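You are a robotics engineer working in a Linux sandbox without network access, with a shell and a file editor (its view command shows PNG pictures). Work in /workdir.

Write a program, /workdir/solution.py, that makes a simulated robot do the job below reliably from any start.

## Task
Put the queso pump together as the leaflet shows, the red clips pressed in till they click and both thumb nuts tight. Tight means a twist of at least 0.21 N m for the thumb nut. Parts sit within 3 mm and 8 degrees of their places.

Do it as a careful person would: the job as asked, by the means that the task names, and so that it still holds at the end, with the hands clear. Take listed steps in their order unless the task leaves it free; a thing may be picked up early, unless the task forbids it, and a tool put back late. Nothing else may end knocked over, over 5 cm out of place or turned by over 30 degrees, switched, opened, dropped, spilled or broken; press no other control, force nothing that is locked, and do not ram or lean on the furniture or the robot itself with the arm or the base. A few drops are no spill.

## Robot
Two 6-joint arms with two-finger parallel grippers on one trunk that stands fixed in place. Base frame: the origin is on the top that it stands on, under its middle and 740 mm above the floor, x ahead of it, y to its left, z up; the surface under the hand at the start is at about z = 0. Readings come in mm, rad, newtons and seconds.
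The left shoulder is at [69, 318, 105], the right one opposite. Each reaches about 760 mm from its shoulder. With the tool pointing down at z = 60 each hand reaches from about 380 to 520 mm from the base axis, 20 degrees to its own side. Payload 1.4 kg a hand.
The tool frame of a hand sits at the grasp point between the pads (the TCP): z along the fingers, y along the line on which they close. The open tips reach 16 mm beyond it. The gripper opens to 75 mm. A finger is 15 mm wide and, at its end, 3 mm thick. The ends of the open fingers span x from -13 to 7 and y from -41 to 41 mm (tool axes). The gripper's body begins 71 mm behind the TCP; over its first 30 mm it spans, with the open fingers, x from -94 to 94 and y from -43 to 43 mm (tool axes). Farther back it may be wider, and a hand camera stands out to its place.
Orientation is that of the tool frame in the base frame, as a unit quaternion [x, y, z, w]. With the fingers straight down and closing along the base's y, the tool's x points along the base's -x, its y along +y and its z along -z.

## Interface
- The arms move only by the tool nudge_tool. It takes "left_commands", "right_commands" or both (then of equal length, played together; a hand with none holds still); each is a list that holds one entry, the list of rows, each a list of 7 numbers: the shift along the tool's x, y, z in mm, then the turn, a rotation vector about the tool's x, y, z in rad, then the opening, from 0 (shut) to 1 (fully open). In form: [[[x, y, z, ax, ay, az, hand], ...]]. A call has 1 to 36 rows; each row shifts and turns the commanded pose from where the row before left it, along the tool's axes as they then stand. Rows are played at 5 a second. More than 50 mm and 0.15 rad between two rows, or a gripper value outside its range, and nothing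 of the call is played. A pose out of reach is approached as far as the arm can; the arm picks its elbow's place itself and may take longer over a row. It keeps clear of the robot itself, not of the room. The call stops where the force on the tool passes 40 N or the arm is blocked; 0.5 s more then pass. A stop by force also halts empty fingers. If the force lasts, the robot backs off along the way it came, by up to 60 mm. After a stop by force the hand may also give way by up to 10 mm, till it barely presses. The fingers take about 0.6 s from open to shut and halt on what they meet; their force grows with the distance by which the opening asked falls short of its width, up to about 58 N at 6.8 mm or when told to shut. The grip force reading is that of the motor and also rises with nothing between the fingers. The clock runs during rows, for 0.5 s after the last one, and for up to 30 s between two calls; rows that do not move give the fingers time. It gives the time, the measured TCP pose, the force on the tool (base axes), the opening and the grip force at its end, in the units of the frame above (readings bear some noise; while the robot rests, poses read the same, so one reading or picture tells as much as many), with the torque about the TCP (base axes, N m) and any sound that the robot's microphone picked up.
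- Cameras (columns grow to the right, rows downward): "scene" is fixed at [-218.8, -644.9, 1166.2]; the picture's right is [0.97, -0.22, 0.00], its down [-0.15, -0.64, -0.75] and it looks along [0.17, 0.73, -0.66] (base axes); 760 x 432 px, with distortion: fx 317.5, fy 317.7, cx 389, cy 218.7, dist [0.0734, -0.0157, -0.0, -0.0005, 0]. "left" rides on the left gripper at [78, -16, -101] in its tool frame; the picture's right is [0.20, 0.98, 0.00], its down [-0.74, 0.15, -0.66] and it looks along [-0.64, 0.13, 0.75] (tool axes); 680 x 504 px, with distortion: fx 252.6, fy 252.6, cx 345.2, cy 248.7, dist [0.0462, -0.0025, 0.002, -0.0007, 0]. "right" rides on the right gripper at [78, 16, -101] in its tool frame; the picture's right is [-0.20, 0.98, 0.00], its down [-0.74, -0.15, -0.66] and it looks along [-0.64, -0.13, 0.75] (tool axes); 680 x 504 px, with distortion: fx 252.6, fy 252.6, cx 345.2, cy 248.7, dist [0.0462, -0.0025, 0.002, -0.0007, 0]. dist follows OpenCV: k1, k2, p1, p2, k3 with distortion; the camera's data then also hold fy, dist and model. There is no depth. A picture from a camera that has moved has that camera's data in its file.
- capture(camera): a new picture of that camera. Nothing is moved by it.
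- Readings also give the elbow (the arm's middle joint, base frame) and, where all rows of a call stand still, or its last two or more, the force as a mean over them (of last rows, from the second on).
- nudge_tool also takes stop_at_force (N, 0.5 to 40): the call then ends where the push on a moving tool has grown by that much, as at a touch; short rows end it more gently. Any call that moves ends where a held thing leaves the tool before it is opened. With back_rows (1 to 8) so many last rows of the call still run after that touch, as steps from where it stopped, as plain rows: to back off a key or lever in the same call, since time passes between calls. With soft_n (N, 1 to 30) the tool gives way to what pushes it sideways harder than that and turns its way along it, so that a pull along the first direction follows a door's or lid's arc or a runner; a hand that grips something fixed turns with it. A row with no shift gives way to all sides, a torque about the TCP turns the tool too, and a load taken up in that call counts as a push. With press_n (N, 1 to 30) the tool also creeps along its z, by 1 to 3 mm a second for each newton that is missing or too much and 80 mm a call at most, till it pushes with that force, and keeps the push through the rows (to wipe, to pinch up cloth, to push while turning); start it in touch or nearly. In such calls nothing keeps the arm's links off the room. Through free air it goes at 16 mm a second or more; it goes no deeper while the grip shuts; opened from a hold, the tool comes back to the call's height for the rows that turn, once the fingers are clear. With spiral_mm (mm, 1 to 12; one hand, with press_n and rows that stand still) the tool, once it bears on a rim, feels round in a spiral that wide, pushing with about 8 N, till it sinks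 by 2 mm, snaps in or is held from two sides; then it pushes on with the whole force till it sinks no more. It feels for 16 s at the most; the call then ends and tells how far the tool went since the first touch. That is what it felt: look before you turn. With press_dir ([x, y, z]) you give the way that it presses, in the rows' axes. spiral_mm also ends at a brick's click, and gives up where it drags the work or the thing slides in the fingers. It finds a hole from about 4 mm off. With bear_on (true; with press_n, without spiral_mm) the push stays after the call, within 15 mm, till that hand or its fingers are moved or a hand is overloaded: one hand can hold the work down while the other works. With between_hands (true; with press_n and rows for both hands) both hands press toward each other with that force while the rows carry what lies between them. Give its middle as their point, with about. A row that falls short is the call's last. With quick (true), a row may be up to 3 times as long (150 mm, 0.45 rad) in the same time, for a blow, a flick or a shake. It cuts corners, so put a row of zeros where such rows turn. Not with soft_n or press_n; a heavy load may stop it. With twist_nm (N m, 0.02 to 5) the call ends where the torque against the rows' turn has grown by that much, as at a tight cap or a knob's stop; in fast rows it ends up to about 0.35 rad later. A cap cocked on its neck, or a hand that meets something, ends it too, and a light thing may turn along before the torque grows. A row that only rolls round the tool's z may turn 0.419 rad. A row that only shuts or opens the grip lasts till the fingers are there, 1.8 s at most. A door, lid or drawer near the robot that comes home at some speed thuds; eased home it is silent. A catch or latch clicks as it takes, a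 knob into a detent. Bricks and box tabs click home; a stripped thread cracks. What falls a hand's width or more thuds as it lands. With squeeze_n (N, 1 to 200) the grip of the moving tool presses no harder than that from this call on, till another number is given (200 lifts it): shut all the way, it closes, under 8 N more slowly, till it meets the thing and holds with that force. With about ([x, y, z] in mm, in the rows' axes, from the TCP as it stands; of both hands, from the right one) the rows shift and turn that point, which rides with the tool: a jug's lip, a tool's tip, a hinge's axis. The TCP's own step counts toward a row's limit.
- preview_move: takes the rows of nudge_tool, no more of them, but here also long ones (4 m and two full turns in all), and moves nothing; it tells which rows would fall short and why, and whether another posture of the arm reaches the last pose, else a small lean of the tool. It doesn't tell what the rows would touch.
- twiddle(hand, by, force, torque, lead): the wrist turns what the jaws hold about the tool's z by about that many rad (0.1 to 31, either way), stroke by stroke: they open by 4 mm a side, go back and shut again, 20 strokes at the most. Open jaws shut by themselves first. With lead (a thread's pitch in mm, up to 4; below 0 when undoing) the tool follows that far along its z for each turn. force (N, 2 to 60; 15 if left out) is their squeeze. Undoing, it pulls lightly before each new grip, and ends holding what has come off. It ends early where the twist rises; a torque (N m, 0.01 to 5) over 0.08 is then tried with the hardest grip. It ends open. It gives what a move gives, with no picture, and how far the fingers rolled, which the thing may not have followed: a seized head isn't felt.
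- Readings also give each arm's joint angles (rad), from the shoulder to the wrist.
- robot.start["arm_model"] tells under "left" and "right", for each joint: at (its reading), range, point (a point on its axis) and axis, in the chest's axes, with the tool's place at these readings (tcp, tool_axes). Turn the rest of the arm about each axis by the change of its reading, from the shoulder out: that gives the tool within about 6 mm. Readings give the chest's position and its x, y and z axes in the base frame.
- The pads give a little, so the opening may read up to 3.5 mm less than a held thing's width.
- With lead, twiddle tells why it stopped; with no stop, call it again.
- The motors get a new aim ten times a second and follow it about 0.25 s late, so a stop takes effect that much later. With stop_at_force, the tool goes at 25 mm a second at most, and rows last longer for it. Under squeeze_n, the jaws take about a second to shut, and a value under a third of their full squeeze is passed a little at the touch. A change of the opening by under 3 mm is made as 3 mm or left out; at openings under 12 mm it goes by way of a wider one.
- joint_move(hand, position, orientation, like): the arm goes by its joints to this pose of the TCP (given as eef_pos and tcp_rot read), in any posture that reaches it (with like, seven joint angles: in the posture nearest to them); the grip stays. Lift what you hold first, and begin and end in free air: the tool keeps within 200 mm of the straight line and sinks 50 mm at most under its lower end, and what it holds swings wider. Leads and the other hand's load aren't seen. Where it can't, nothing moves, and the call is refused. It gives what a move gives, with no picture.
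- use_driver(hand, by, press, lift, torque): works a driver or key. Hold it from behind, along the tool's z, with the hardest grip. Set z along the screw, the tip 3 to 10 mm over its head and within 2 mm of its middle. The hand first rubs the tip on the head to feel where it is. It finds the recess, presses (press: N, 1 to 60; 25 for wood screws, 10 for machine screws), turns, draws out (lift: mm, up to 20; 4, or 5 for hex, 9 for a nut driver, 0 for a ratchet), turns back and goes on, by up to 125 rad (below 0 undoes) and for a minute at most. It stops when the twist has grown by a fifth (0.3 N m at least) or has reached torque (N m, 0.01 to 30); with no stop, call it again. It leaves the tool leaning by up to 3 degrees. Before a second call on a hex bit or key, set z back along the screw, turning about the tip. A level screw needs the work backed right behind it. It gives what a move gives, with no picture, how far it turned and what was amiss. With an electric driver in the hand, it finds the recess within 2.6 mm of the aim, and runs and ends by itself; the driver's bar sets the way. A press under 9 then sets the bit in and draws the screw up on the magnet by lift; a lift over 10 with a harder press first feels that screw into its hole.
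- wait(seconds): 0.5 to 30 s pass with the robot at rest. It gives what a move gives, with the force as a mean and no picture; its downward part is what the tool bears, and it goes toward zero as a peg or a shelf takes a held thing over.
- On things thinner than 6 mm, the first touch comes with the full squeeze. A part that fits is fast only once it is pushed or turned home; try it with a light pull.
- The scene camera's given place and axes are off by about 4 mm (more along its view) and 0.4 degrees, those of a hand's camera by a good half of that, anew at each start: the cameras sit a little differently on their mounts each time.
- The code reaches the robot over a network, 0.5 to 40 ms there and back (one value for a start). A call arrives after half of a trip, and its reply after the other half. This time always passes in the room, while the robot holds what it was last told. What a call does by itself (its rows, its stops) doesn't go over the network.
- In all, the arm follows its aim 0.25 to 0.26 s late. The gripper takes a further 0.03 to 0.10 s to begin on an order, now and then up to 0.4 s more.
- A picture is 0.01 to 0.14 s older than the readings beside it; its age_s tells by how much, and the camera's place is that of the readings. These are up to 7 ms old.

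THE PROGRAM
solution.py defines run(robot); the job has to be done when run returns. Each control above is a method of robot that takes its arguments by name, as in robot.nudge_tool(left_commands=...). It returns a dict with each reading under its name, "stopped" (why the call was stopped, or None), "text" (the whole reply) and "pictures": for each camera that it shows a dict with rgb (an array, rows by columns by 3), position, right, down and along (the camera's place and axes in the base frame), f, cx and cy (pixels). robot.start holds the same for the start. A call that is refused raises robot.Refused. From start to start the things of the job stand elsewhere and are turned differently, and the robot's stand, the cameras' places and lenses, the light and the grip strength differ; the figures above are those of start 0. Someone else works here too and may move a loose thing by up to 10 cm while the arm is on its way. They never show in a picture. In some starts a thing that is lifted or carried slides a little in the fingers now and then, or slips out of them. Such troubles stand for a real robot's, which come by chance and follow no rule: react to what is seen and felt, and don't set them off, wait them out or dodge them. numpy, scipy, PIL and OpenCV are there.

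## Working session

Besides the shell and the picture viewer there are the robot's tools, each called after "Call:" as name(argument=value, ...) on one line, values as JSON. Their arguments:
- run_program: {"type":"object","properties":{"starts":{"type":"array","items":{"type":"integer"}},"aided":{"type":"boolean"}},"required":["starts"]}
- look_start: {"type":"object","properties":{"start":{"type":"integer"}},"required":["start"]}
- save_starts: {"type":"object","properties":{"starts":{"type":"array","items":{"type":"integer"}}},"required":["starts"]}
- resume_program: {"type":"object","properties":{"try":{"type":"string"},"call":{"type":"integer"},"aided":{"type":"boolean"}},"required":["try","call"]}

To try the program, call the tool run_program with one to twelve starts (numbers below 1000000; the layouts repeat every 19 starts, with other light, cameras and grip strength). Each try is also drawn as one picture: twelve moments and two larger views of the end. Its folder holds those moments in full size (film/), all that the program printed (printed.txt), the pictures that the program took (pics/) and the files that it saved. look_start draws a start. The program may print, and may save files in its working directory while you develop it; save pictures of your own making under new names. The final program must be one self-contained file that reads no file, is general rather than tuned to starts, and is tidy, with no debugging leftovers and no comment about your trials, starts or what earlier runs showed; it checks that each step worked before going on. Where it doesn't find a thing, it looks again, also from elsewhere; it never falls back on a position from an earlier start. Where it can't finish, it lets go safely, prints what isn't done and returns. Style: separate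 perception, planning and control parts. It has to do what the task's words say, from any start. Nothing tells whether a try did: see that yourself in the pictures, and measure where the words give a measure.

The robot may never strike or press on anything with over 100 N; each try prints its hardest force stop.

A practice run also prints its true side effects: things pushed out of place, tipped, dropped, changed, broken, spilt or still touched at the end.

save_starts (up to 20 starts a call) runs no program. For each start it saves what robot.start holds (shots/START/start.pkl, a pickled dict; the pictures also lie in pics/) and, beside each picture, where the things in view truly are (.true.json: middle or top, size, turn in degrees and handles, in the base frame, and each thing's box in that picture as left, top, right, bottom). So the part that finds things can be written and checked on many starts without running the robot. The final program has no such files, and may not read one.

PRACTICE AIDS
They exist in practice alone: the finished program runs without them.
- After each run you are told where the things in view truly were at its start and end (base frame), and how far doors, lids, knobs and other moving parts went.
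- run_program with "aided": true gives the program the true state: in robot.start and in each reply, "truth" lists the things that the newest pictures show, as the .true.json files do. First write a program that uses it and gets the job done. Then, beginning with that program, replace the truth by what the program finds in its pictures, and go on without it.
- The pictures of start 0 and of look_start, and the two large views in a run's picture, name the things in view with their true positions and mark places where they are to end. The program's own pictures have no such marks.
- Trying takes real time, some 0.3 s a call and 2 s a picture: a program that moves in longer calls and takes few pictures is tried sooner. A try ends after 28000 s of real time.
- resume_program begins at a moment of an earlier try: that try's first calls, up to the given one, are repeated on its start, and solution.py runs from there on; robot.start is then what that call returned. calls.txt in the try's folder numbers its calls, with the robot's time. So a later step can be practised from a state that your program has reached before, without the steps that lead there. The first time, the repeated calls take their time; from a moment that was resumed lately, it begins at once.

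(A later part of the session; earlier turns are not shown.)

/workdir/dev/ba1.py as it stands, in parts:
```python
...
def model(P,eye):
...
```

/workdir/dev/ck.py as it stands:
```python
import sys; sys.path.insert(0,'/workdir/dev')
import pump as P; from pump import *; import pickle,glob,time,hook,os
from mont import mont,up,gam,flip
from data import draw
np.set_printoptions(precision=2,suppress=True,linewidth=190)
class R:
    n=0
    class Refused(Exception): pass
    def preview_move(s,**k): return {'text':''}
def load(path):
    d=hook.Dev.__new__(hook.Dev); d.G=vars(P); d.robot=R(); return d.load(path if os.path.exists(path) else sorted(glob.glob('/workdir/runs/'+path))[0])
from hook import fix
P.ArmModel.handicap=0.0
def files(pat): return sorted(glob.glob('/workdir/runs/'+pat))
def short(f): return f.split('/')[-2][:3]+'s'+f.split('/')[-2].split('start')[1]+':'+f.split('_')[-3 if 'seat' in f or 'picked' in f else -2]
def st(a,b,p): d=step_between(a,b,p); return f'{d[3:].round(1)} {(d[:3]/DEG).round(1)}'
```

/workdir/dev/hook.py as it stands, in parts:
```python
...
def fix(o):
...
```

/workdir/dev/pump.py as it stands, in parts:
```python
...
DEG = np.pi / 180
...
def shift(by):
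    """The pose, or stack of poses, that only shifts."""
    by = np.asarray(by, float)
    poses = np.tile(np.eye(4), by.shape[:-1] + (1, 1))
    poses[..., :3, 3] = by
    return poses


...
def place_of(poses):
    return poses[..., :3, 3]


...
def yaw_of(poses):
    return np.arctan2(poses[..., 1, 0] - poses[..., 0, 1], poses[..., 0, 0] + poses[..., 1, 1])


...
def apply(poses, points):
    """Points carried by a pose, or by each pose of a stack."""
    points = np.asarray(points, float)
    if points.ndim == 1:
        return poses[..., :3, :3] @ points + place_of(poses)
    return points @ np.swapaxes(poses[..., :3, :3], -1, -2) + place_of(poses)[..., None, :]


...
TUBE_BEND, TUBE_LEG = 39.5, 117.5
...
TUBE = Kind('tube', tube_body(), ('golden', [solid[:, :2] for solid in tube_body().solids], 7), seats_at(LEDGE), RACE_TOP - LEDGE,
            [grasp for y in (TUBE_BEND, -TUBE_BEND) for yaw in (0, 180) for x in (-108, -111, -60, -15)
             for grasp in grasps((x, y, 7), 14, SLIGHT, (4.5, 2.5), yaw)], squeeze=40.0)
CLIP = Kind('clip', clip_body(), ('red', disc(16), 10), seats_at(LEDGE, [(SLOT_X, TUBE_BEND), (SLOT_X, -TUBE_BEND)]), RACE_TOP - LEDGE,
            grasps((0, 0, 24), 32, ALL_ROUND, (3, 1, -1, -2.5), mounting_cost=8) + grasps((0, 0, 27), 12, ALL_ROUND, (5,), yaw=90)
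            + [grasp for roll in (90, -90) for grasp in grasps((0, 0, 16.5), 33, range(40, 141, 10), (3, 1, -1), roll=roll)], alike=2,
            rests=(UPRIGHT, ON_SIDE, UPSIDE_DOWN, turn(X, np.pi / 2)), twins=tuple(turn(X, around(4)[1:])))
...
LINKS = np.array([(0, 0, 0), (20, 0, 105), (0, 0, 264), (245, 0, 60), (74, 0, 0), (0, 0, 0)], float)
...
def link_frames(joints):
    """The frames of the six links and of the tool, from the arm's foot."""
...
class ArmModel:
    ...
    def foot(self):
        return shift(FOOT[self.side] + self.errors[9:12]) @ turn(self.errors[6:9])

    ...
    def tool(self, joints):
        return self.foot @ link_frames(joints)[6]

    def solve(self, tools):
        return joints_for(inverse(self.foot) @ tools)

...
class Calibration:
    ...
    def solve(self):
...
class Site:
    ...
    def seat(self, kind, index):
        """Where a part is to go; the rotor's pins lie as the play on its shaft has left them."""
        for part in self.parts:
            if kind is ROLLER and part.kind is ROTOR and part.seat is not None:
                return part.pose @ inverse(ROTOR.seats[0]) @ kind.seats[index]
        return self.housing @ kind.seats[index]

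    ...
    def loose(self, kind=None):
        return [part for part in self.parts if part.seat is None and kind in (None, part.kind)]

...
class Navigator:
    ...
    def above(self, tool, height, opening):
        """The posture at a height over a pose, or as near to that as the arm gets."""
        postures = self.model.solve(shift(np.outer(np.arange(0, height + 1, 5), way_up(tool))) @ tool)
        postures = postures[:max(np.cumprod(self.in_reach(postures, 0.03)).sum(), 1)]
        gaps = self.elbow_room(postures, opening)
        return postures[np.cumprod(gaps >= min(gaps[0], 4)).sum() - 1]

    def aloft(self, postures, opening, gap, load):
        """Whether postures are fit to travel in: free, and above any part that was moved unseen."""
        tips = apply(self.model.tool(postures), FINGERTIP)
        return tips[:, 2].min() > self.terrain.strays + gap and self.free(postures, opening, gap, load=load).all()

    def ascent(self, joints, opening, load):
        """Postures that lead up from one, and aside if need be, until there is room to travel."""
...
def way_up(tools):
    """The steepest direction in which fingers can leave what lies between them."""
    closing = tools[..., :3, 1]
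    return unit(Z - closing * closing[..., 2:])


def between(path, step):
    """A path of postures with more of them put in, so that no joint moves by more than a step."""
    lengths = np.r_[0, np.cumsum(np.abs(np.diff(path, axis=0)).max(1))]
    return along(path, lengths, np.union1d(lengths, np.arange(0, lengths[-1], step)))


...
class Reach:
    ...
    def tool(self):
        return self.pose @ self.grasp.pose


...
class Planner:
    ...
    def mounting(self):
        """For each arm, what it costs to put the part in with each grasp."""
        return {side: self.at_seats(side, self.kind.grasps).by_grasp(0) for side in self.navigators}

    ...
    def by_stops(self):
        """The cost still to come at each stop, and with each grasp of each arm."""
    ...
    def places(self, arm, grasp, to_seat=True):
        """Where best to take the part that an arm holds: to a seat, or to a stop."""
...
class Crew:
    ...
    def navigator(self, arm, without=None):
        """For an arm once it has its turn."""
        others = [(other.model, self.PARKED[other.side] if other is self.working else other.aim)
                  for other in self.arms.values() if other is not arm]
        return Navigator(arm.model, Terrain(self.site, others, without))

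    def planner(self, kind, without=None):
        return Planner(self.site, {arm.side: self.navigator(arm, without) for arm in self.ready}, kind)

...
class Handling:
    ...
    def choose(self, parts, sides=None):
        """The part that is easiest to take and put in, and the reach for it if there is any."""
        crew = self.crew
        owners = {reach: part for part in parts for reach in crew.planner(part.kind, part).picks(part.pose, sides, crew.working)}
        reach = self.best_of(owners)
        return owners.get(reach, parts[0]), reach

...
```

```bash
cd /workdir; ls runs/031_start230/ck_04* runs/031_start230/film; cat > dev/t_x.py <<'EOF'
from ck import *
job=fix(load(files('031_start230/ck_0433_insp*')[0])); site=job.site; crew=job.crew
print('housing',place_of(site.housing),yaw_of(site.housing)/DEG)
part=site.loose(CLIP)[0]; _,r=job.handling.choose([part]); arm=crew.arms['left']; nav=crew.navigator(arm)
print(place_of(r.tool),r.tool[:3,2])
for h in (45,0):
    q=arm.model.solve(shift(h*way_up(r.tool))@r.tool); print('q',q/DEG)
    print(np.array([place_of(arm.model.foot@f) for f in link_frames(q)]).round())
q=nav.above(r.tool,45,r.opening)
route=nav.route(arm.aim,q,r.opening)
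for p in between(route,0.25):
    F=[arm.model.foot@f for f in link_frames(p)]
    print((p/DEG).round(),'elbow',place_of(F[2]).round(),'w',place_of(F[3]).round(),place_of(F[4]).round(),'tcp',place_of(F[6]).round())
print(LINKS)
EOF
cd dev; OMP_NUM_THREADS=1 python3 t_x.py
```

```text
runs/031_start230/ck_0414_clip.pkl
runs/031_start230/ck_0414_seat_clip.pkl
runs/031_start230/ck_0421_picked_clip.pkl
runs/031_start230/ck_0433_insp_clip.pkl
runs/031_start230/ck_0446_insp_clip.pkl
runs/031_start230/ck_0457_insp_clip.pkl
runs/031_start230/ck_0470_insp_clip.pkl
runs/031_start230/ck_0489_insp_clip.pkl

runs/031_start230/film:
00_0s.png
01_41s.png
02_96s.png
03_158s.png
04_219s.png
05_305s.png
06_423s.png
07_590s.png
08_772s.png
09_958s.png
10_1121s.png
11_1262s.png
housing [281.59 280.42  12.12] 168.65079892060874
[220.7  543.17  28.43] [-0.31  0.57 -0.76]
q [ 42.2   -2.07  31.48  50.14  39.31 -72.51]
[[ 62. 300.  -4.]
 [ 75. 313. 102.]
 [ 63. 305. 365.]
 [244. 469. 301.]
 [255. 478. 229.]
 [255. 478. 229.]
 [221. 543.  73.]]
q [ 42.27   1.57  38.84  39.09  39.29 -72.41]
[[ 62. 300.  -4.]
 [ 75. 313. 102.]
 [ 75. 317. 366.]
 [244. 469. 256.]
 [256. 478. 184.]
 [256. 478. 184.]
 [221. 543.  28.]]
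[ 80.  -2.  34.  35. -21.  -9.] elbow [ 57. 310. 365.] w [ 98. 546. 288.] [104. 575. 220.] tcp [175. 585.  64.]
[ 81.  -2.  32.  37. -21.  -8.] elbow [ 57. 307. 365.] w [ 95. 547. 297.] [100. 576. 229.] tcp [171. 586.  73.]
[ 74.  -5.  32.  40. -10. -20.] elbow [ 55. 297. 364.] w [123. 533. 306.] [132. 560. 238.] tcp [184. 572.  74.]
[ 65.  -7.  33.  43.   4. -35.] elbow [ 50. 286. 363.] w [154. 511. 316.] [167. 537. 248.] tcp [195. 559.  79.]
[ 62.  -8.  33.  44.   9. -40.] elbow [ 47. 282. 362.] w [165. 501. 320.] [179. 525. 251.] tcp [199. 554.  83.]
[ 57.  -7.  32.  45.  17. -49.] elbow [ 49. 289. 363.] w [186. 496. 315.] [201. 516. 246.] tcp [205. 549.  77.]
[ 48.  -4.  32.  48.  31. -63.] elbow [ 57. 300. 365.] w [222. 481. 307.] [235. 495. 235.] tcp [214. 544.  72.]
[ 42.  -2.  31.  50.  39. -73.] elbow [ 63. 305. 365.] w [244. 469. 301.] [255. 478. 229.] tcp [221. 543.  73.]
[[  0.   0.   0.]
 [ 20.   0. 105.]
 [  0.   0. 264.]
 [245.   0.  60.]
 [ 74.   0.   0.]
 [  0.   0.   0.]]
```

View /workdir/runs/031_start230/film.png

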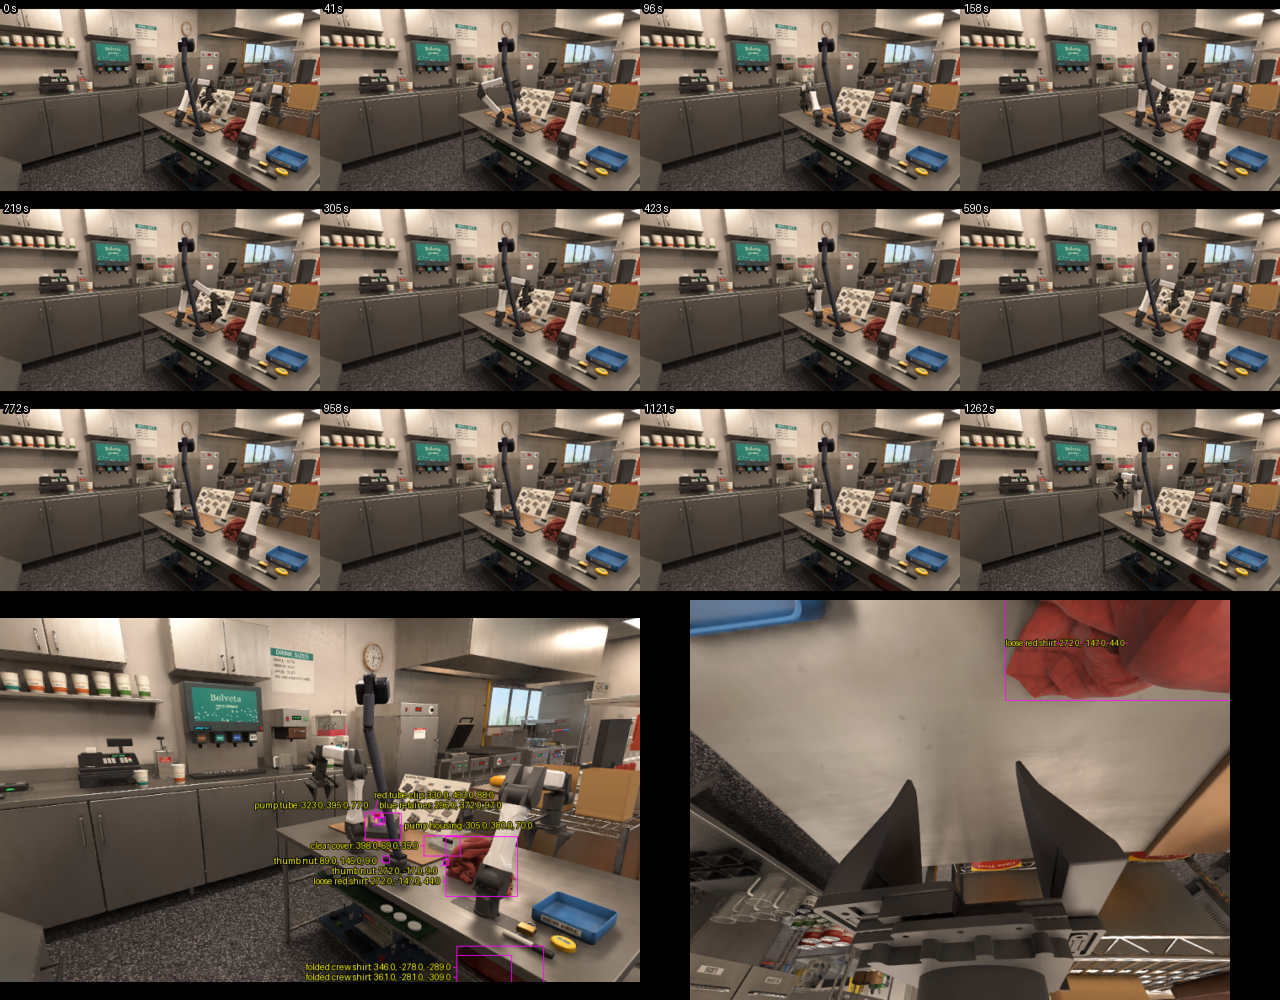

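```bash
cd /workdir; sed -n 412,440p runs/031_start230/calls.txt | cut -c1-150; ls runs/031_start230/pics | awk 'NR%40==0' | head -12; cat dev/pics.py; grep -c capture <(head -416 runs/031_start230/calls.txt)
```

```text
412 746.3 s capture
413 749.0 s nudge_tool
414 749.0 s capture
415 754.0 s nudge_tool
416 754.0 s capture
417 756.6 s nudge_tool
418 759.0 s nudge_tool
419 760.5 s nudge_tool
420 760.5 s capture
421 762.9 s nudge_tool
422 763.0 s capture
423 770.0 s nudge_tool
424 770.0 s capture
425 772.2 s nudge_tool
426 773.5 s nudge_tool
427 775.0 s nudge_tool
428 778.1 s nudge_tool
429 778.1 s capture
430 779.3 s nudge_tool
431 780.0 s joint_move
432 782.8 s nudge_tool
433 782.9 s capture
434 785.4 s nudge_tool
435 788.3 s nudge_tool
436 788.4 s capture
437 791.1 s nudge_tool
438 791.1 s capture
439 793.3 s nudge_tool
440 793.4 s capture
046_left.png
140_left.png
235_left.png
312_left.png
389_left.png
464_left.png
536_left.png
608_left.png
668_left.png
738_left.png
"""pics.py run n1 n2 ... [--half]: montage of a run's pictures"""
import sys,glob,cv2; sys.path.insert(0,'/workdir/dev')
from mont import *
a=[x for x in sys.argv[2:] if x[0]!='-']; ims=[]
for n in a:
    f=glob.glob(f'/workdir/runs/{sys.argv[1]}/pics/{int(n):03d}_*.png')[0]; im=gam(cv2.imread(f),.75)
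    if 'scene' not in f: im=flip(im)
    if '--half' in sys.argv: im=cv2.resize(im,None,fx=.6,fy=.6,interpolation=cv2.INTER_AREA)
    cv2.putText(im,f.split('/')[-1],(4,14),0,.5,(0,255,255)); ims.append(im)
mont(ims,3 if '--half' in sys.argv else 2)
117
```

```bash
cd /workdir; python3 - <<'EOF'
import os,re
calls=[l.split() for l in open('runs/031_start230/calls.txt') if l[0].isdigit()]
caps=[int(c[0]) for c in calls if c[-1]=='capture']
pics=sorted(p for p in os.listdir('runs/031_start230/pics'))
print(len(caps),len(pics),pics[:5])
pics=[p for p in pics if not p.startswith('000') and p.endswith('png')]
m=dict(zip(caps,pics)); print({c:m[c] for c in caps if 410<=c<=442})
open('/tmp/sel','w').write(' '.join(m[c][:3] for c in (412,414,416,420,422,424,429,433,436)))
EOF
python3 dev/pics.py 031_start230 $(cat /tmp/sel) --half
```

```text
209 424 ['000_left.json', '000_left.png', '000_right.json', '000_right.png', '000_scene.json']
{412: '460_left.png', 414: '462_left.png', 416: '464_left.png', 420: '468_left.png', 422: '470_left.png', 424: '472_left.png', 429: '478_left.png', 433: '482_left.png', 436: '485_left.png', 438: '487_left.png', 440: '489_left.png', 442: '491_left.png'}
```

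View /workdir/v.png

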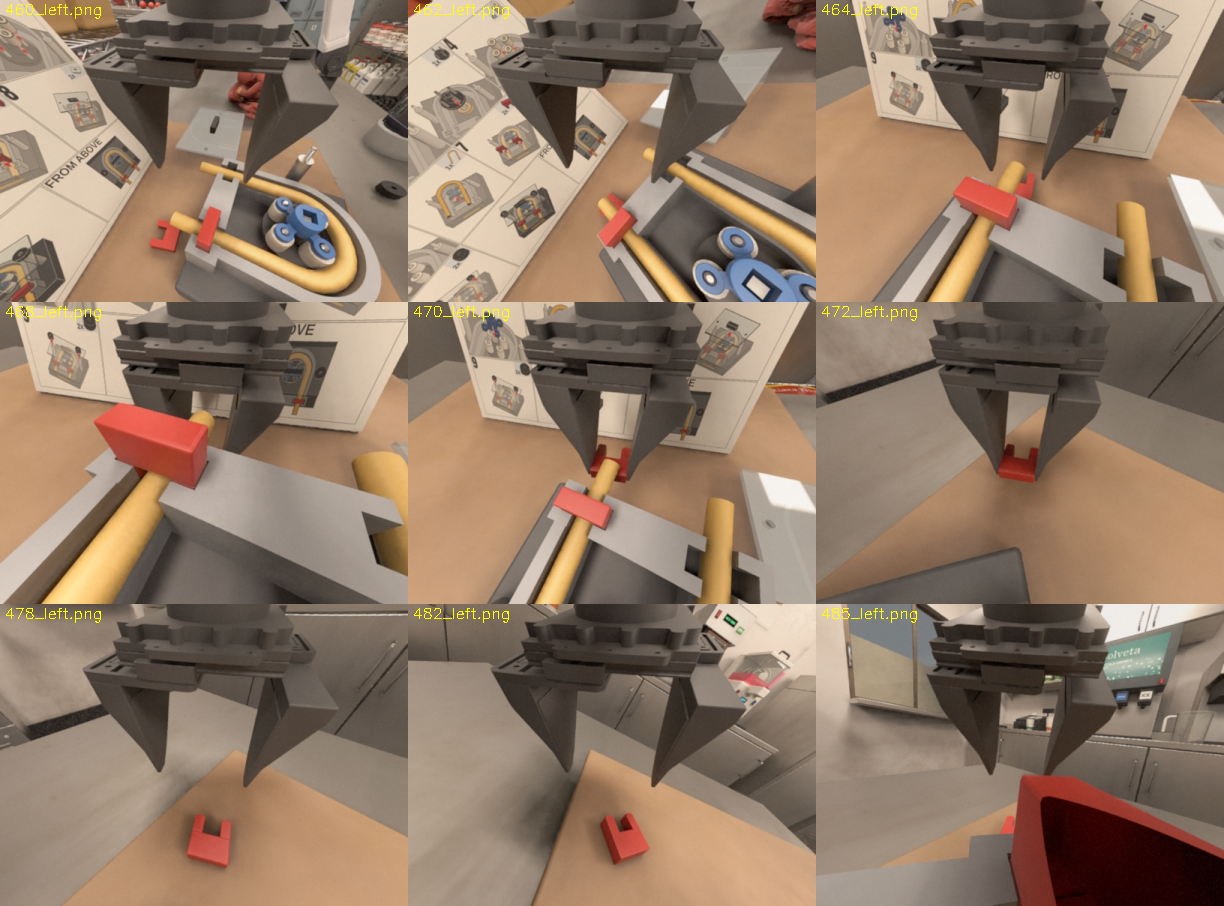

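```bash
cd /workdir; cat > dev/t_x.py <<'EOF'
from ck import *
job=fix(load(files('031_start230/ck_0421_picked*')[0])); site=job.site; crew=job.crew; h=crew.held; arm=h.arm
tube=[p for p in site.parts if p.kind is TUBE][0]; sk=apply(tube.pose,TUBE.skin)
print('tube ends',apply(tube.pose,[(-TUBE_LEG,TUBE_BEND,7),(-TUBE_LEG,-TUBE_BEND,7)]))
print('tcp',place_of(arm.tool),'clip',apply(h.pose,CLIP.body.middle),'z range',apply(h.pose,CLIP.skin)[:,2].min(),apply(h.pose,CLIP.skin)[:,2].max(),'xy',apply(h.pose,CLIP.skin).min(0),apply(h.pose,CLIP.skin).max(0))
print('origin',place_of(h.origin.tool))
nav=crew.navigator(arm)
print('aloft',nav.aloft(arm.aim[None],arm.width,14,h.load))
q0=arm.model.solve(h.origin.tool)
path=nav.ascent(q0,arm.width,h.load); print(len(path),[place_of(arm.model.tool(q)).round() for q in path])
r=crew.planner(CLIP).places(arm,h.grasp)[0]
for p in nav.route(arm.aim,nav.above(r.tool,20,arm.width),arm.width,h.load): print(place_of(arm.model.tool(p)).round())
EOF
cd dev; OMP_NUM_THREADS=1 python3 t_x.py
```

```text
tube ends [[389.04 217.86  77.08]
 [404.44 295.34  77.16]]
tcp [399.04 298.69 100.33] clip [406.41 298.71  88.36] z range 80.6939788639824 96.03186665722984 xy [389.27 282.57  80.69] [423.48 314.83  96.03]
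origin [412.03 297.73  31.19]
aloft True
10 [array([412., 298.,  31.]), array([412., 298.,  41.]), array([412., 298.,  51.]), array([412., 298.,  61.]), array([412., 298.,  71.]), array([412., 298.,  81.]), array([412., 298.,  91.]), array([412., 298., 101.]), array([412., 298., 111.]), array([412., 298., 121.])]
[412. 298. 121.]
[201. 561.  69.]
[201. 561.  59.]
[201. 561.  49.]
```

```bash
cd /workdir; grep -n "choose clip\|places\|DONE" runs/031_start225/log.txt | sed -n '/DONE tube/,$p' | head -14 | cut -c1-140; echo; grep "choose clip\|places\|DONE" runs/024_start206/log.txt | sed -n '/DONE tube/,/DONE cover/p' | cut -c1-140; echo; awk -F'[][ ]' '$2>=258 && $2<=380' runs/031_start216/log.txt | grep "choose\|places\|first_held\|DONE" | cut -c1-140 | head -40
cat > dev/t_x.py <<'EOF'
from ck import *
for f in (files('031_start225/ck_0401_clip*')[0],files('024_start206/ck_*[0-9]_clip.pkl')[0]):
    job=fix(load(f)); site=job.site; crew=job.crew
    pl=crew.planner(CLIP); print(f,place_of(site.housing),yaw_of(site.housing)/DEG,pl.open_seats,[place_of(site.seat(CLIP,i)) for i in (0,1)],[a.side for a in crew.ready],crew.working.side,[(a.aim/DEG).round() for a in crew.arms.values()])
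    for s,m in pl.mounting.items(): print(s,np.isfinite(m).sum(),np.sort(m)[:5])
    print(len(pl.stops),np.sort(pl.by_stops[0])[:5])
EOF
cd dev; OMP_NUM_THREADS=1 python3 t_x.py
```

```text
241:[358 661s] DONE tube
242:[358 661s] choose clip right cost 27.1 seat 0 w 32/44 at [ 263. -102.   34.] lean 31
245:[362 667s] choose clip right cost 27.1 seat 0 w 32/44 at [ 261. -102.   33.] lean 30
247:[366 684s] choose clip right cost 25.9 seat 0 w 32/44 at [ 262. -102.   33.] lean 30
251:[372 691s] places 6 right cost 23.3 seat 1 w 32/46 at [268.  -8. 103.] lean 60
272:[401 749s] DONE clip
273:[401 749s] choose clip None
276:[405 754s] choose clip None
279:[405 754s] choose clip None
282:[409 760s] choose clip None
285:[409 760s] choose clip None
288:[413 765s] choose clip None
291:[413 765s] choose clip None
294:[417 770s] choose clip None

[361 728s] DONE tube
[361 728s] choose clip left cost 8.5 seat 0 w 32/44 at [ 257. -100.   31.] lean 41
[365 742s] choose clip left cost 8.4 seat 0 w 32/44 at [ 255. -101.   30.] lean 40
[367 754s] choose clip left cost 7.5 seat 0 w 32/44 at [ 260. -100.   30.] lean 40
[375 768s] places 58 left cost 4.9 seat None w 32/46 at [346. 340.  47.] lean 50
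[380 783s] choose clip left cost 0.9 seat 0 w 12/26 at [349. 329.  50.] lean 10
[384 796s] choose clip left cost 0.9 seat 0 w 12/26 at [352. 331.  50.] lean 10
[386 802s] choose clip left cost 0.6 seat 0 w 12/26 at [352. 331.  49.] lean 10
[392 810s] places 3 left cost 0.4 seat 1 w 12/26 at [266.   6. 107.] lean 11
[419 852s] DONE clip
[419 852s] choose clip left cost 11.5 seat 0 w 32/46 at [364.  54.  32.] lean 0
[423 862s] choose clip left cost 11.5 seat 0 w 32/46 at [364.  54.  32.] lean 0
[426 868s] choose clip left cost 11.7 seat 0 w 32/44 at [365.  54.  32.] lean 0
[432 878s] places 75 left cost 10.3 seat None w 32/46 at [346. 339.  34.] lean 2
[437 890s] choose clip left cost 7.6 seat 0 w 32/44 at [343. 346.  32.] lean 40
[442 899s] choose clip left cost 8.2 seat 0 w 32/44 at [342. 351.  32.] lean 40
[444 908s] choose clip left cost 7.9 seat 0 w 32/44 at [341. 352.  32.] lean 40
[452 921s] places 78 left cost 4.8 seat None w 32/46 at [ 249. -133.   44.] lean 51
[457 937s] choose clip right cost 1.1 seat 0 w 12/26 at [ 261. -140.   50.] lean 0
[461 942s] choose clip right cost 1.1 seat 0 w 12/26 at [ 259. -137.   50.] lean 0
[464 954s] choose clip right cost 0.4 seat 0 w 12/26 at [ 258. -138.   49.] lean 0
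[470 961s] places 3 right cost 0.2 seat 0 w 12/26 at [190.   3. 105.] lean 3
[497 1019s] DONE clip
[505 1030s] places 3 right cost 0.6 seat 0 w 47/61 at [224.  79. 133.] lean 10
[528 1071s] DONE cover

[258 493s] choose roller right cost 4.1 seat 0 w 19/33 at [226.  91.  34.] lean 12
[262 499s]  first_held 0.71/138 [-1.5 -0.1  1.2] [ 0.1 -0.3  0. ]deg w 17.5 ov51
[264 501s] places 75 right cost 6.9 seat None w 19/33 at [ 278. -208.   36.] lean 10
[269 512s] choose roller right cost 3.9 seat 0 w 19/33 at [ 279. -208.   35.] lean 10
[271 514s] choose roller right cost 4.0 seat 0 w 19/33 at [ 276. -207.   34.] lean 10
[275 519s]  first_held 0.78/144 [-1.3 -0.1  1. ] [ 0.4 -1.4 -0.1]deg w 17.5 ov55
[277 521s] places 75 right cost 6.9 seat None w 19/33 at [ 278. -208.   36.] lean 8
[283 530s] choose roller right cost 4.0 seat 0 w 19/33 at [ 279. -208.   35.] lean 10
[285 532s] choose roller right cost 4.0 seat 0 w 19/33 at [ 277. -208.   35.] lean 10
[289 537s]  first_held 0.79/135 [-3.1  0.2 -0.7] [-0.1 -1.8 -0.1]deg w 17.5 ov59
[291 539s] places 75 right cost 6.9 seat None w 19/33 at [ 275. -208.   36.] lean 8
[296 547s] choose roller right cost 4.0 seat 0 w 19/33 at [ 279. -208.   35.] lean 10
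[299 549s] choose roller right cost 4.0 seat 0 w 19/33 at [ 275. -206.   34.] lean 10
[303 555s]  first_held 0.80/126 [-3.5 -0.3 -0.2] [-0.  -1.9 -0.1]deg w 17.5 ov63
[305 557s] places 75 right cost 6.9 seat None w 19/33 at [ 277. -210.   35.] lean 8
[310 565s] choose roller right cost 4.0 seat 0 w 19/33 at [ 280. -208.   35.] lean 10
[312 567s] choose roller right cost 4.0 seat 0 w 19/33 at [ 275. -209.   34.] lean 10
[316 573s]  first_held 0.73/129 [-3.  -0.2  0.3] [ 0.2 -1.8  0.1]deg w 17.5 ov67
[318 574s] places 75 right cost 6.9 seat None w 19/33 at [ 277. -208.   35.] lean 8
[324 584s] choose roller right cost 4.0 seat 0 w 19/33 at [ 279. -208.   35.] lean 10
[326 586s] choose roller right cost 4.0 seat 0 w 19/33 at [ 275. -208.   34.] lean 10
[330 591s]  first_held 0.72/127 [-3.  -0.3 -0.5] [ 0.1 -1.5 -0.2]deg w 17.5 ov71
[332 593s] places 75 right cost 6.9 seat None w 19/33 at [ 277. -208.   35.] lean 8
[337 601s] choose roller right cost 4.0 seat 0 w 19/33 at [ 279. -208.   35.] lean 10
[340 603s] choose roller right cost 4.0 seat 0 w 19/33 at [ 276. -207.   34.] lean 10
[344 609s]  first_held 0.80/127 [-2.5 -0.1 -0.6] [-0.1 -2.1 -0.1]deg w 17.5 ov75
[346 610s] places 75 right cost 6.9 seat None w 19/33 at [ 278. -209.   35.] lean 8
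[351 619s] choose roller right cost 4.0 seat 0 w 19/33 at [ 280. -208.   35.] lean 10
[353 621s] choose roller right cost 4.0 seat 0 w 19/33 at [ 277. -208.   34.] lean 10
[357 626s]  first_held 0.71/136 [-1.8 -0.   0.7] [-0.1 -1.3  0.1]deg w 17.5 ov79
[359 628s] places 75 right cost 6.9 seat None w 19/33 at [ 278. -209.   36.] lean 8
[365 637s] choose roller right cost 4.0 seat 0 w 19/33 at [ 280. -208.   35.] lean 10
[367 639s] choose roller right cost 4.0 seat 0 w 19/33 at [ 278. -209.   34.] lean 10
[371 644s]  first_held 0.77/136 [-2.  -0.2  0.6] [-0.2 -1.5  0.1]deg w 17.5 ov83
[373 646s] places 75 right cost 6.9 seat None w 19/33 at [ 278. -209.   36.] lean 8
[378 654s] choose roller right cost 4.0 seat 0 w 19/33 at [ 280. -208.   35.] lean 10
/workdir/runs/031_start225/ck_0401_clip.pkl [227.47  80.99  11.24] 91.67512653929256 [0] [array([188.55,   2.03,  68.33]), array([267.48,   4.35,  70.68])] ['left', 'right'] right [array([90.,  0., -6., 77.,  0.,  0.]), array([ 70.,  18., -11.,  67., -28.,  11.])]
left 22 [0.33 0.36 8.25 8.55 8.72]
right 29 [0.21 0.41 0.48 8.2  8.28]
0 []
/workdir/runs/024_start206/ck_0419_clip.pkl [227.7   81.96  11.24] 91.70283692594066 [0] [array([188.76,   2.9 ,  68.18]), array([267.69,   5.25,  70.61])] ['left', 'right'] left [array([-40.,  27., -20.,  73., -31.,  22.]), array([-90.,   0.,  -6.,  77.,   0.,   0.])]
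left 22 [0.34 0.37 8.25 8.55 8.74]
right 29 [0.21 0.4  0.47 8.2  8.28]
288 [3.3 3.3 3.3 3.3 3.3]
```

```bash
cd /workdir; wc -l src/*; cat build.py; ls runs | tail -20
```

```text
    53 src/00_head.py
    92 src/10_geometry.py
   299 src/20_shapes.py
   134 src/25_parts.py
   129 src/30_kinematics.py
   238 src/40_picture.py
   135 src/42_housing.py
   121 src/44_site.py
   198 src/46_parts.py
    97 src/48_tracking.py
   229 src/50_terrain.py
   181 src/55_grasping.py
    91 src/56_pushing.py
    60 src/58_views.py
   170 src/70_control.py
   158 src/75_touch.py
   102 src/80_crew.py
   151 src/82_finding.py
   259 src/85_handling.py
   109 src/90_job.py
  3006 total
"""joins src/*.py into one program; with a name, appends that development hook"""
import glob,sys
code='\n\n'.join(open(f).read().rstrip()+'\n' for f in sorted(glob.glob('/workdir/src/[0-9]*.py')))
open('/workdir/dev/pump.py','w').write(code)
if len(sys.argv)>1:
    if sys.argv[1]=='final': open('/workdir/solution.py','w').write(code)
    else: open('/workdir/solution.py','w').write("import os\nos.environ['OMP_NUM_THREADS']='1'\n"+code+'\n\n'+open(f'/workdir/dev/{sys.argv[1]}.py').read())
024_start210
024_start211
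025_start206
026_start205
027_start205
028_start205
029_start209
030_start207
031_start213
031_start214
031_start216
031_start219
031_start220
031_start221
031_start222
031_start223
031_start225
031_start227
031_start228
031_start230
```

```bash
cd /workdir; cat src/55_grasping.py
```

```text
# ----------------------------------------------------------------------------------------------
# Planning: grasps, and places to put a part down and take it anew
# ----------------------------------------------------------------------------------------------

@dataclass(eq=False)
class Reach:
    """An arm at a part: the part's pose, the grasp, and how far the fingers may open there."""
    cost: float
    side: str = None
    pose: np.ndarray = None
    grasp: Grasp = None
    opening: float = None
    seat: int = None
    lift: float = 0.0                # how far above its place the part has to be let go

    @property
    def tool(self):
        return self.pose @ self.grasp.pose


def is_awkward(reach):
    """Whether there is no reach, or one that leaves the fingers next to no room."""
    return not reach or reach.opening - reach.grasp.width < 6


class Reaches:
    """What it costs one arm to have a part in each of some poses with each of some grasps."""

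    FITS = ((14, 4, 2.0, 0.0), (12, 3, 0.8, 0.5), (7, 2, 0.8, 1.2), (5, 1, 0.3, 3.0))   # slack, gap beside and below, cost

    def __init__(self, navigator, kind, poses, grasps, rise, slant=6 * DEG, mounting=False):
        """The arm must also get higher by rise; the fingers' line may leave the level by slant."""
        self.side, self.grasps = navigator.model.side, grasps
        self.poses = poses[:, None] @ kind.symmetries
        tools = self.poses[:, :, None] @ np.array([grasp.pose for grasp in grasps])
        lean, tip = np.pi - tilt_of(tools), np.arcsin(np.abs(tools[..., 2, 1]).clip(0, 1))
        upright = self.poses[..., None, 2, 2] > (0.9 if mounting and not kind.reversible else -2)
        index = np.nonzero((lean < 62 * DEG) & (tip < slant) & upright)
        tools = tools[index]
        postures = np.array([navigator.model.solve(shift(up * way_up(tools)) @ tools) for up in (0, rise / 2, rise)])
        costs = (np.array([grasp.cost + mounting * grasp.mounting_cost for grasp in grasps])[index[2]]
                 + (lean[index] / (24 * DEG if mounting else 45 * DEG)) ** 3 + (tip[index] / (20 * DEG)) ** 2
                 + 0.04 / np.maximum(navigator.model.room(postures).min(0), 0.03) + navigator.model.handicap)
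        self.index, self.postures = index, postures[-1]
        widths = np.array([grasp.width for grasp in grasps])[index[2]]
        waiting = navigator.in_reach(postures).all(0)
        self.costs, self.openings = np.full(lean.shape, np.inf), np.zeros(lean.shape)
        for slack, beside, below, cost in self.FITS:
            for width in np.unique(widths[waiting]):
                free = waiting & (widths == width)
                for height in postures[::2]:
                    free[free] = navigator.free(height[free], width + slack, beside, below)
                waiting &= ~free
                found = tuple(axis[free] for axis in index)
                self.costs[found], self.openings[found] = costs[free] + cost, width + slack

    def by_pose(self, onward):
        """For each pose the least cost, given what each grasp costs from there on."""
        return (self.costs.min(1) + onward).min(1, initial=np.inf)

    def by_grasp(self, onward):
        """For each grasp the least cost, given what each pose costs from there on."""
        return (self.costs.min(1) + np.reshape(onward, (-1, 1))).min(0, initial=np.inf)

    def cheapest(self, onward=0.0, arm=None, count=25):
        """The cheapest reaches; onward is added to the table of costs, as is the arm's way there."""
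        costs = self.costs + onward
        if arm and arm.side == self.side:
            costs = costs + np.minimum(self.ways(arm.aim), 0.4)
        elif arm:
            costs = costs + 0.8
        order = np.argsort(costs, axis=None)[:count]
        return [Reach(costs[index], self.side, self.poses[index[:2]], self.grasps[index[2]], self.openings[index], index[0])
                for index in zip(*np.unravel_index(order, costs.shape)) if np.isfinite(costs[index])]

    def ways(self, joints):
        ways = np.zeros(self.costs.shape)
        ways[self.index] = 1.5 * np.nan_to_num(np.abs(self.postures - joints).max(1))
        return ways


class Planner:
    """Finds the cheapest chain of grasps that brings a part of one kind to an open seat."""

    REGRASP = 3.0
    GOOD_ENOUGH = 6.0
    LIFTS = (0.0, 2.0, 4.5)

    def __init__(self, site, navigators, kind):
        self.site, self.navigators, self.kind = site, navigators, kind
        self.open_seats, self.terrain = site.open_seats(kind), next(iter(navigators.values())).terrain

    def at_seats(self, side, grasps, lift=0.0):
        seats = shift(lift * Z) @ np.array([self.site.seat(self.kind, index) for index in self.open_seats])
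        return Reaches(self.navigators[side], self.kind, seats, grasps, self.kind.entry + 10 - lift, mounting=True)

    def at_stops(self, side, grasps, lift=0.0):
        return Reaches(self.navigators[side], self.kind, shift(lift * Z) @ self.stops, grasps, 25)

    def spots(self):
        """Roomy places on the board, spread over what the arms reach with ease."""
        centre = place_of(self.site.board)[:2]
        places = Grid(centre - (260, 320), centre + (60, 320), 10.0).places.reshape(-1, 2)
        room = np.zeros(len(places))
        for radius in range(25, 110, 15):
            room[self.terrain.height_near(places, radius) < BOARD_TOP + 3] = radius
        room[self.site.inside_board(places) < 45] = 0
        if self.kind in AFTER_TUBE:
            tube = apply(self.site.seat(TUBE, 0), TUBE.skin[::9])
            room[norm(places[:, None] - tube[:, :2], axis=2).min(1) < 55] = 0
        radii = np.array([norm(places - navigator.model.foot[:2, 3], axis=1) for navigator in self.navigators.values()])
        spots = []
        for wanted in [*np.abs(radii - 260), *np.abs(radii - 340), *np.abs(radii - 300), radii.max(0), radii.max(0)]:
            worth = np.where(room >= 40, room - 0.4 * wanted, -np.inf)
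            if np.isfinite(worth.max()):
                spots.append(places[worth.argmax()])
                room[norm(places - spots[-1], axis=1) < 70] = 0
        return spots

    @cached_property
    def stops(self):
        """The poses in which the part may be put down on its way."""
        turns = self.kind.lying(30 * DEG)
        poses = np.vstack([self.kind.laid(turns, spot, BOARD_TOP) for spot in self.spots()] + [np.zeros((0, 4, 4))])
        return poses[self.terrain.clears(apply(poses, self.kind.skin), 8, -2)]

    @cached_property
    def mounting(self):
        """For each arm, what it costs to put the part in with each grasp."""
        return {side: self.at_seats(side, self.kind.grasps).by_grasp(0) for side in self.navigators}

    @cached_property
    def by_stops(self):
        """The cost still to come at each stop, and with each grasp of each arm."""
        tables = {side: self.at_stops(side, self.kind.grasps) for side in self.navigators}
        holding = dict(self.mounting)
        for _ in range(4):
            lying = self.REGRASP + np.min([tables[side].by_pose(holding[side]) for side in tables], axis=0)
            holding = {side: np.minimum(holding[side], tables[side].by_grasp(lying)) for side in tables}
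        return lying, holding

    def picks(self, pose, sides, working):
        """The best ways to take the part where it lies."""
        tables = [Reaches(self.navigators[side], self.kind, self.kind.tidied(pose)[None], self.kind.grasps, 25, 40 * DEG)
                  for side in sides or self.navigators]
        reaches = [reach for table in tables for reach in table.cheapest(self.mounting[table.side], working)]
        if not any(reach.cost < self.GOOD_ENOUGH for reach in reaches) and len(self.stops):
            reaches = [reach for table in tables for reach in table.cheapest(self.by_stops[1][table.side], working)]
        return reaches

    def places(self, arm, grasp, to_seat=True):
        """Where best to take the part that an arm holds: to a seat, or to a stop."""
        def lowered(reaches, lift, seats):
            return [replace(reach, cost=reach.cost + lift / 2, pose=shift(-lift * Z) @ reach.pose,
                            seat=seats and seats[reach.seat], lift=lift) for reach in reaches]

        reaches = []
        for lift in self.LIFTS if to_seat else ():
            reaches += lowered(self.at_seats(arm.side, [grasp], lift).cheapest(), lift, self.open_seats)
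        if not any(reach.cost < self.GOOD_ENOUGH for reach in reaches) and len(self.stops):
            onward = np.minimum(self.by_stops[0], 50)[:, None, None]
            for lift in self.LIFTS:
                reaches += lowered(self.at_stops(arm.side, [grasp], lift).cheapest(onward), lift, None)
        return sorted(reaches, key=lambda reach: reach.cost)

    def stroke(self, seat, working):
        """The best stroke for a nut: an arm, its opening, and the tool's poses in clockwise order."""
        best, grasps = (np.inf,), [grasp for grasp in self.kind.grasps if not grasp.cost]
        turns = replace(self.kind, alike=72)
        for side, navigator in self.navigators.items():
            table = Reaches(navigator, turns, (seat @ shift(2 * Z))[None], grasps, 24, mounting=True)
            for steps in range(2, turns.alike // 2 + 1):
                runs = (np.arange(turns.alike)[:, None] - np.arange(steps + 1)) % turns.alike
                costs = table.costs[0, runs].max(1) + turns.alike / steps + 0.5 * (side != working.side)
                first, which = np.unravel_index(costs.argmin(), costs.shape)
                if costs[first, which] < best[0]:
                    best = (costs[first, which], side, table.openings[0, runs[first], which].min(),
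                            table.poses[0, runs[first]] @ grasps[which].pose)
        if len(best) == 1:
            raise Setback('no hand can turn it')
        return best[1:]
```

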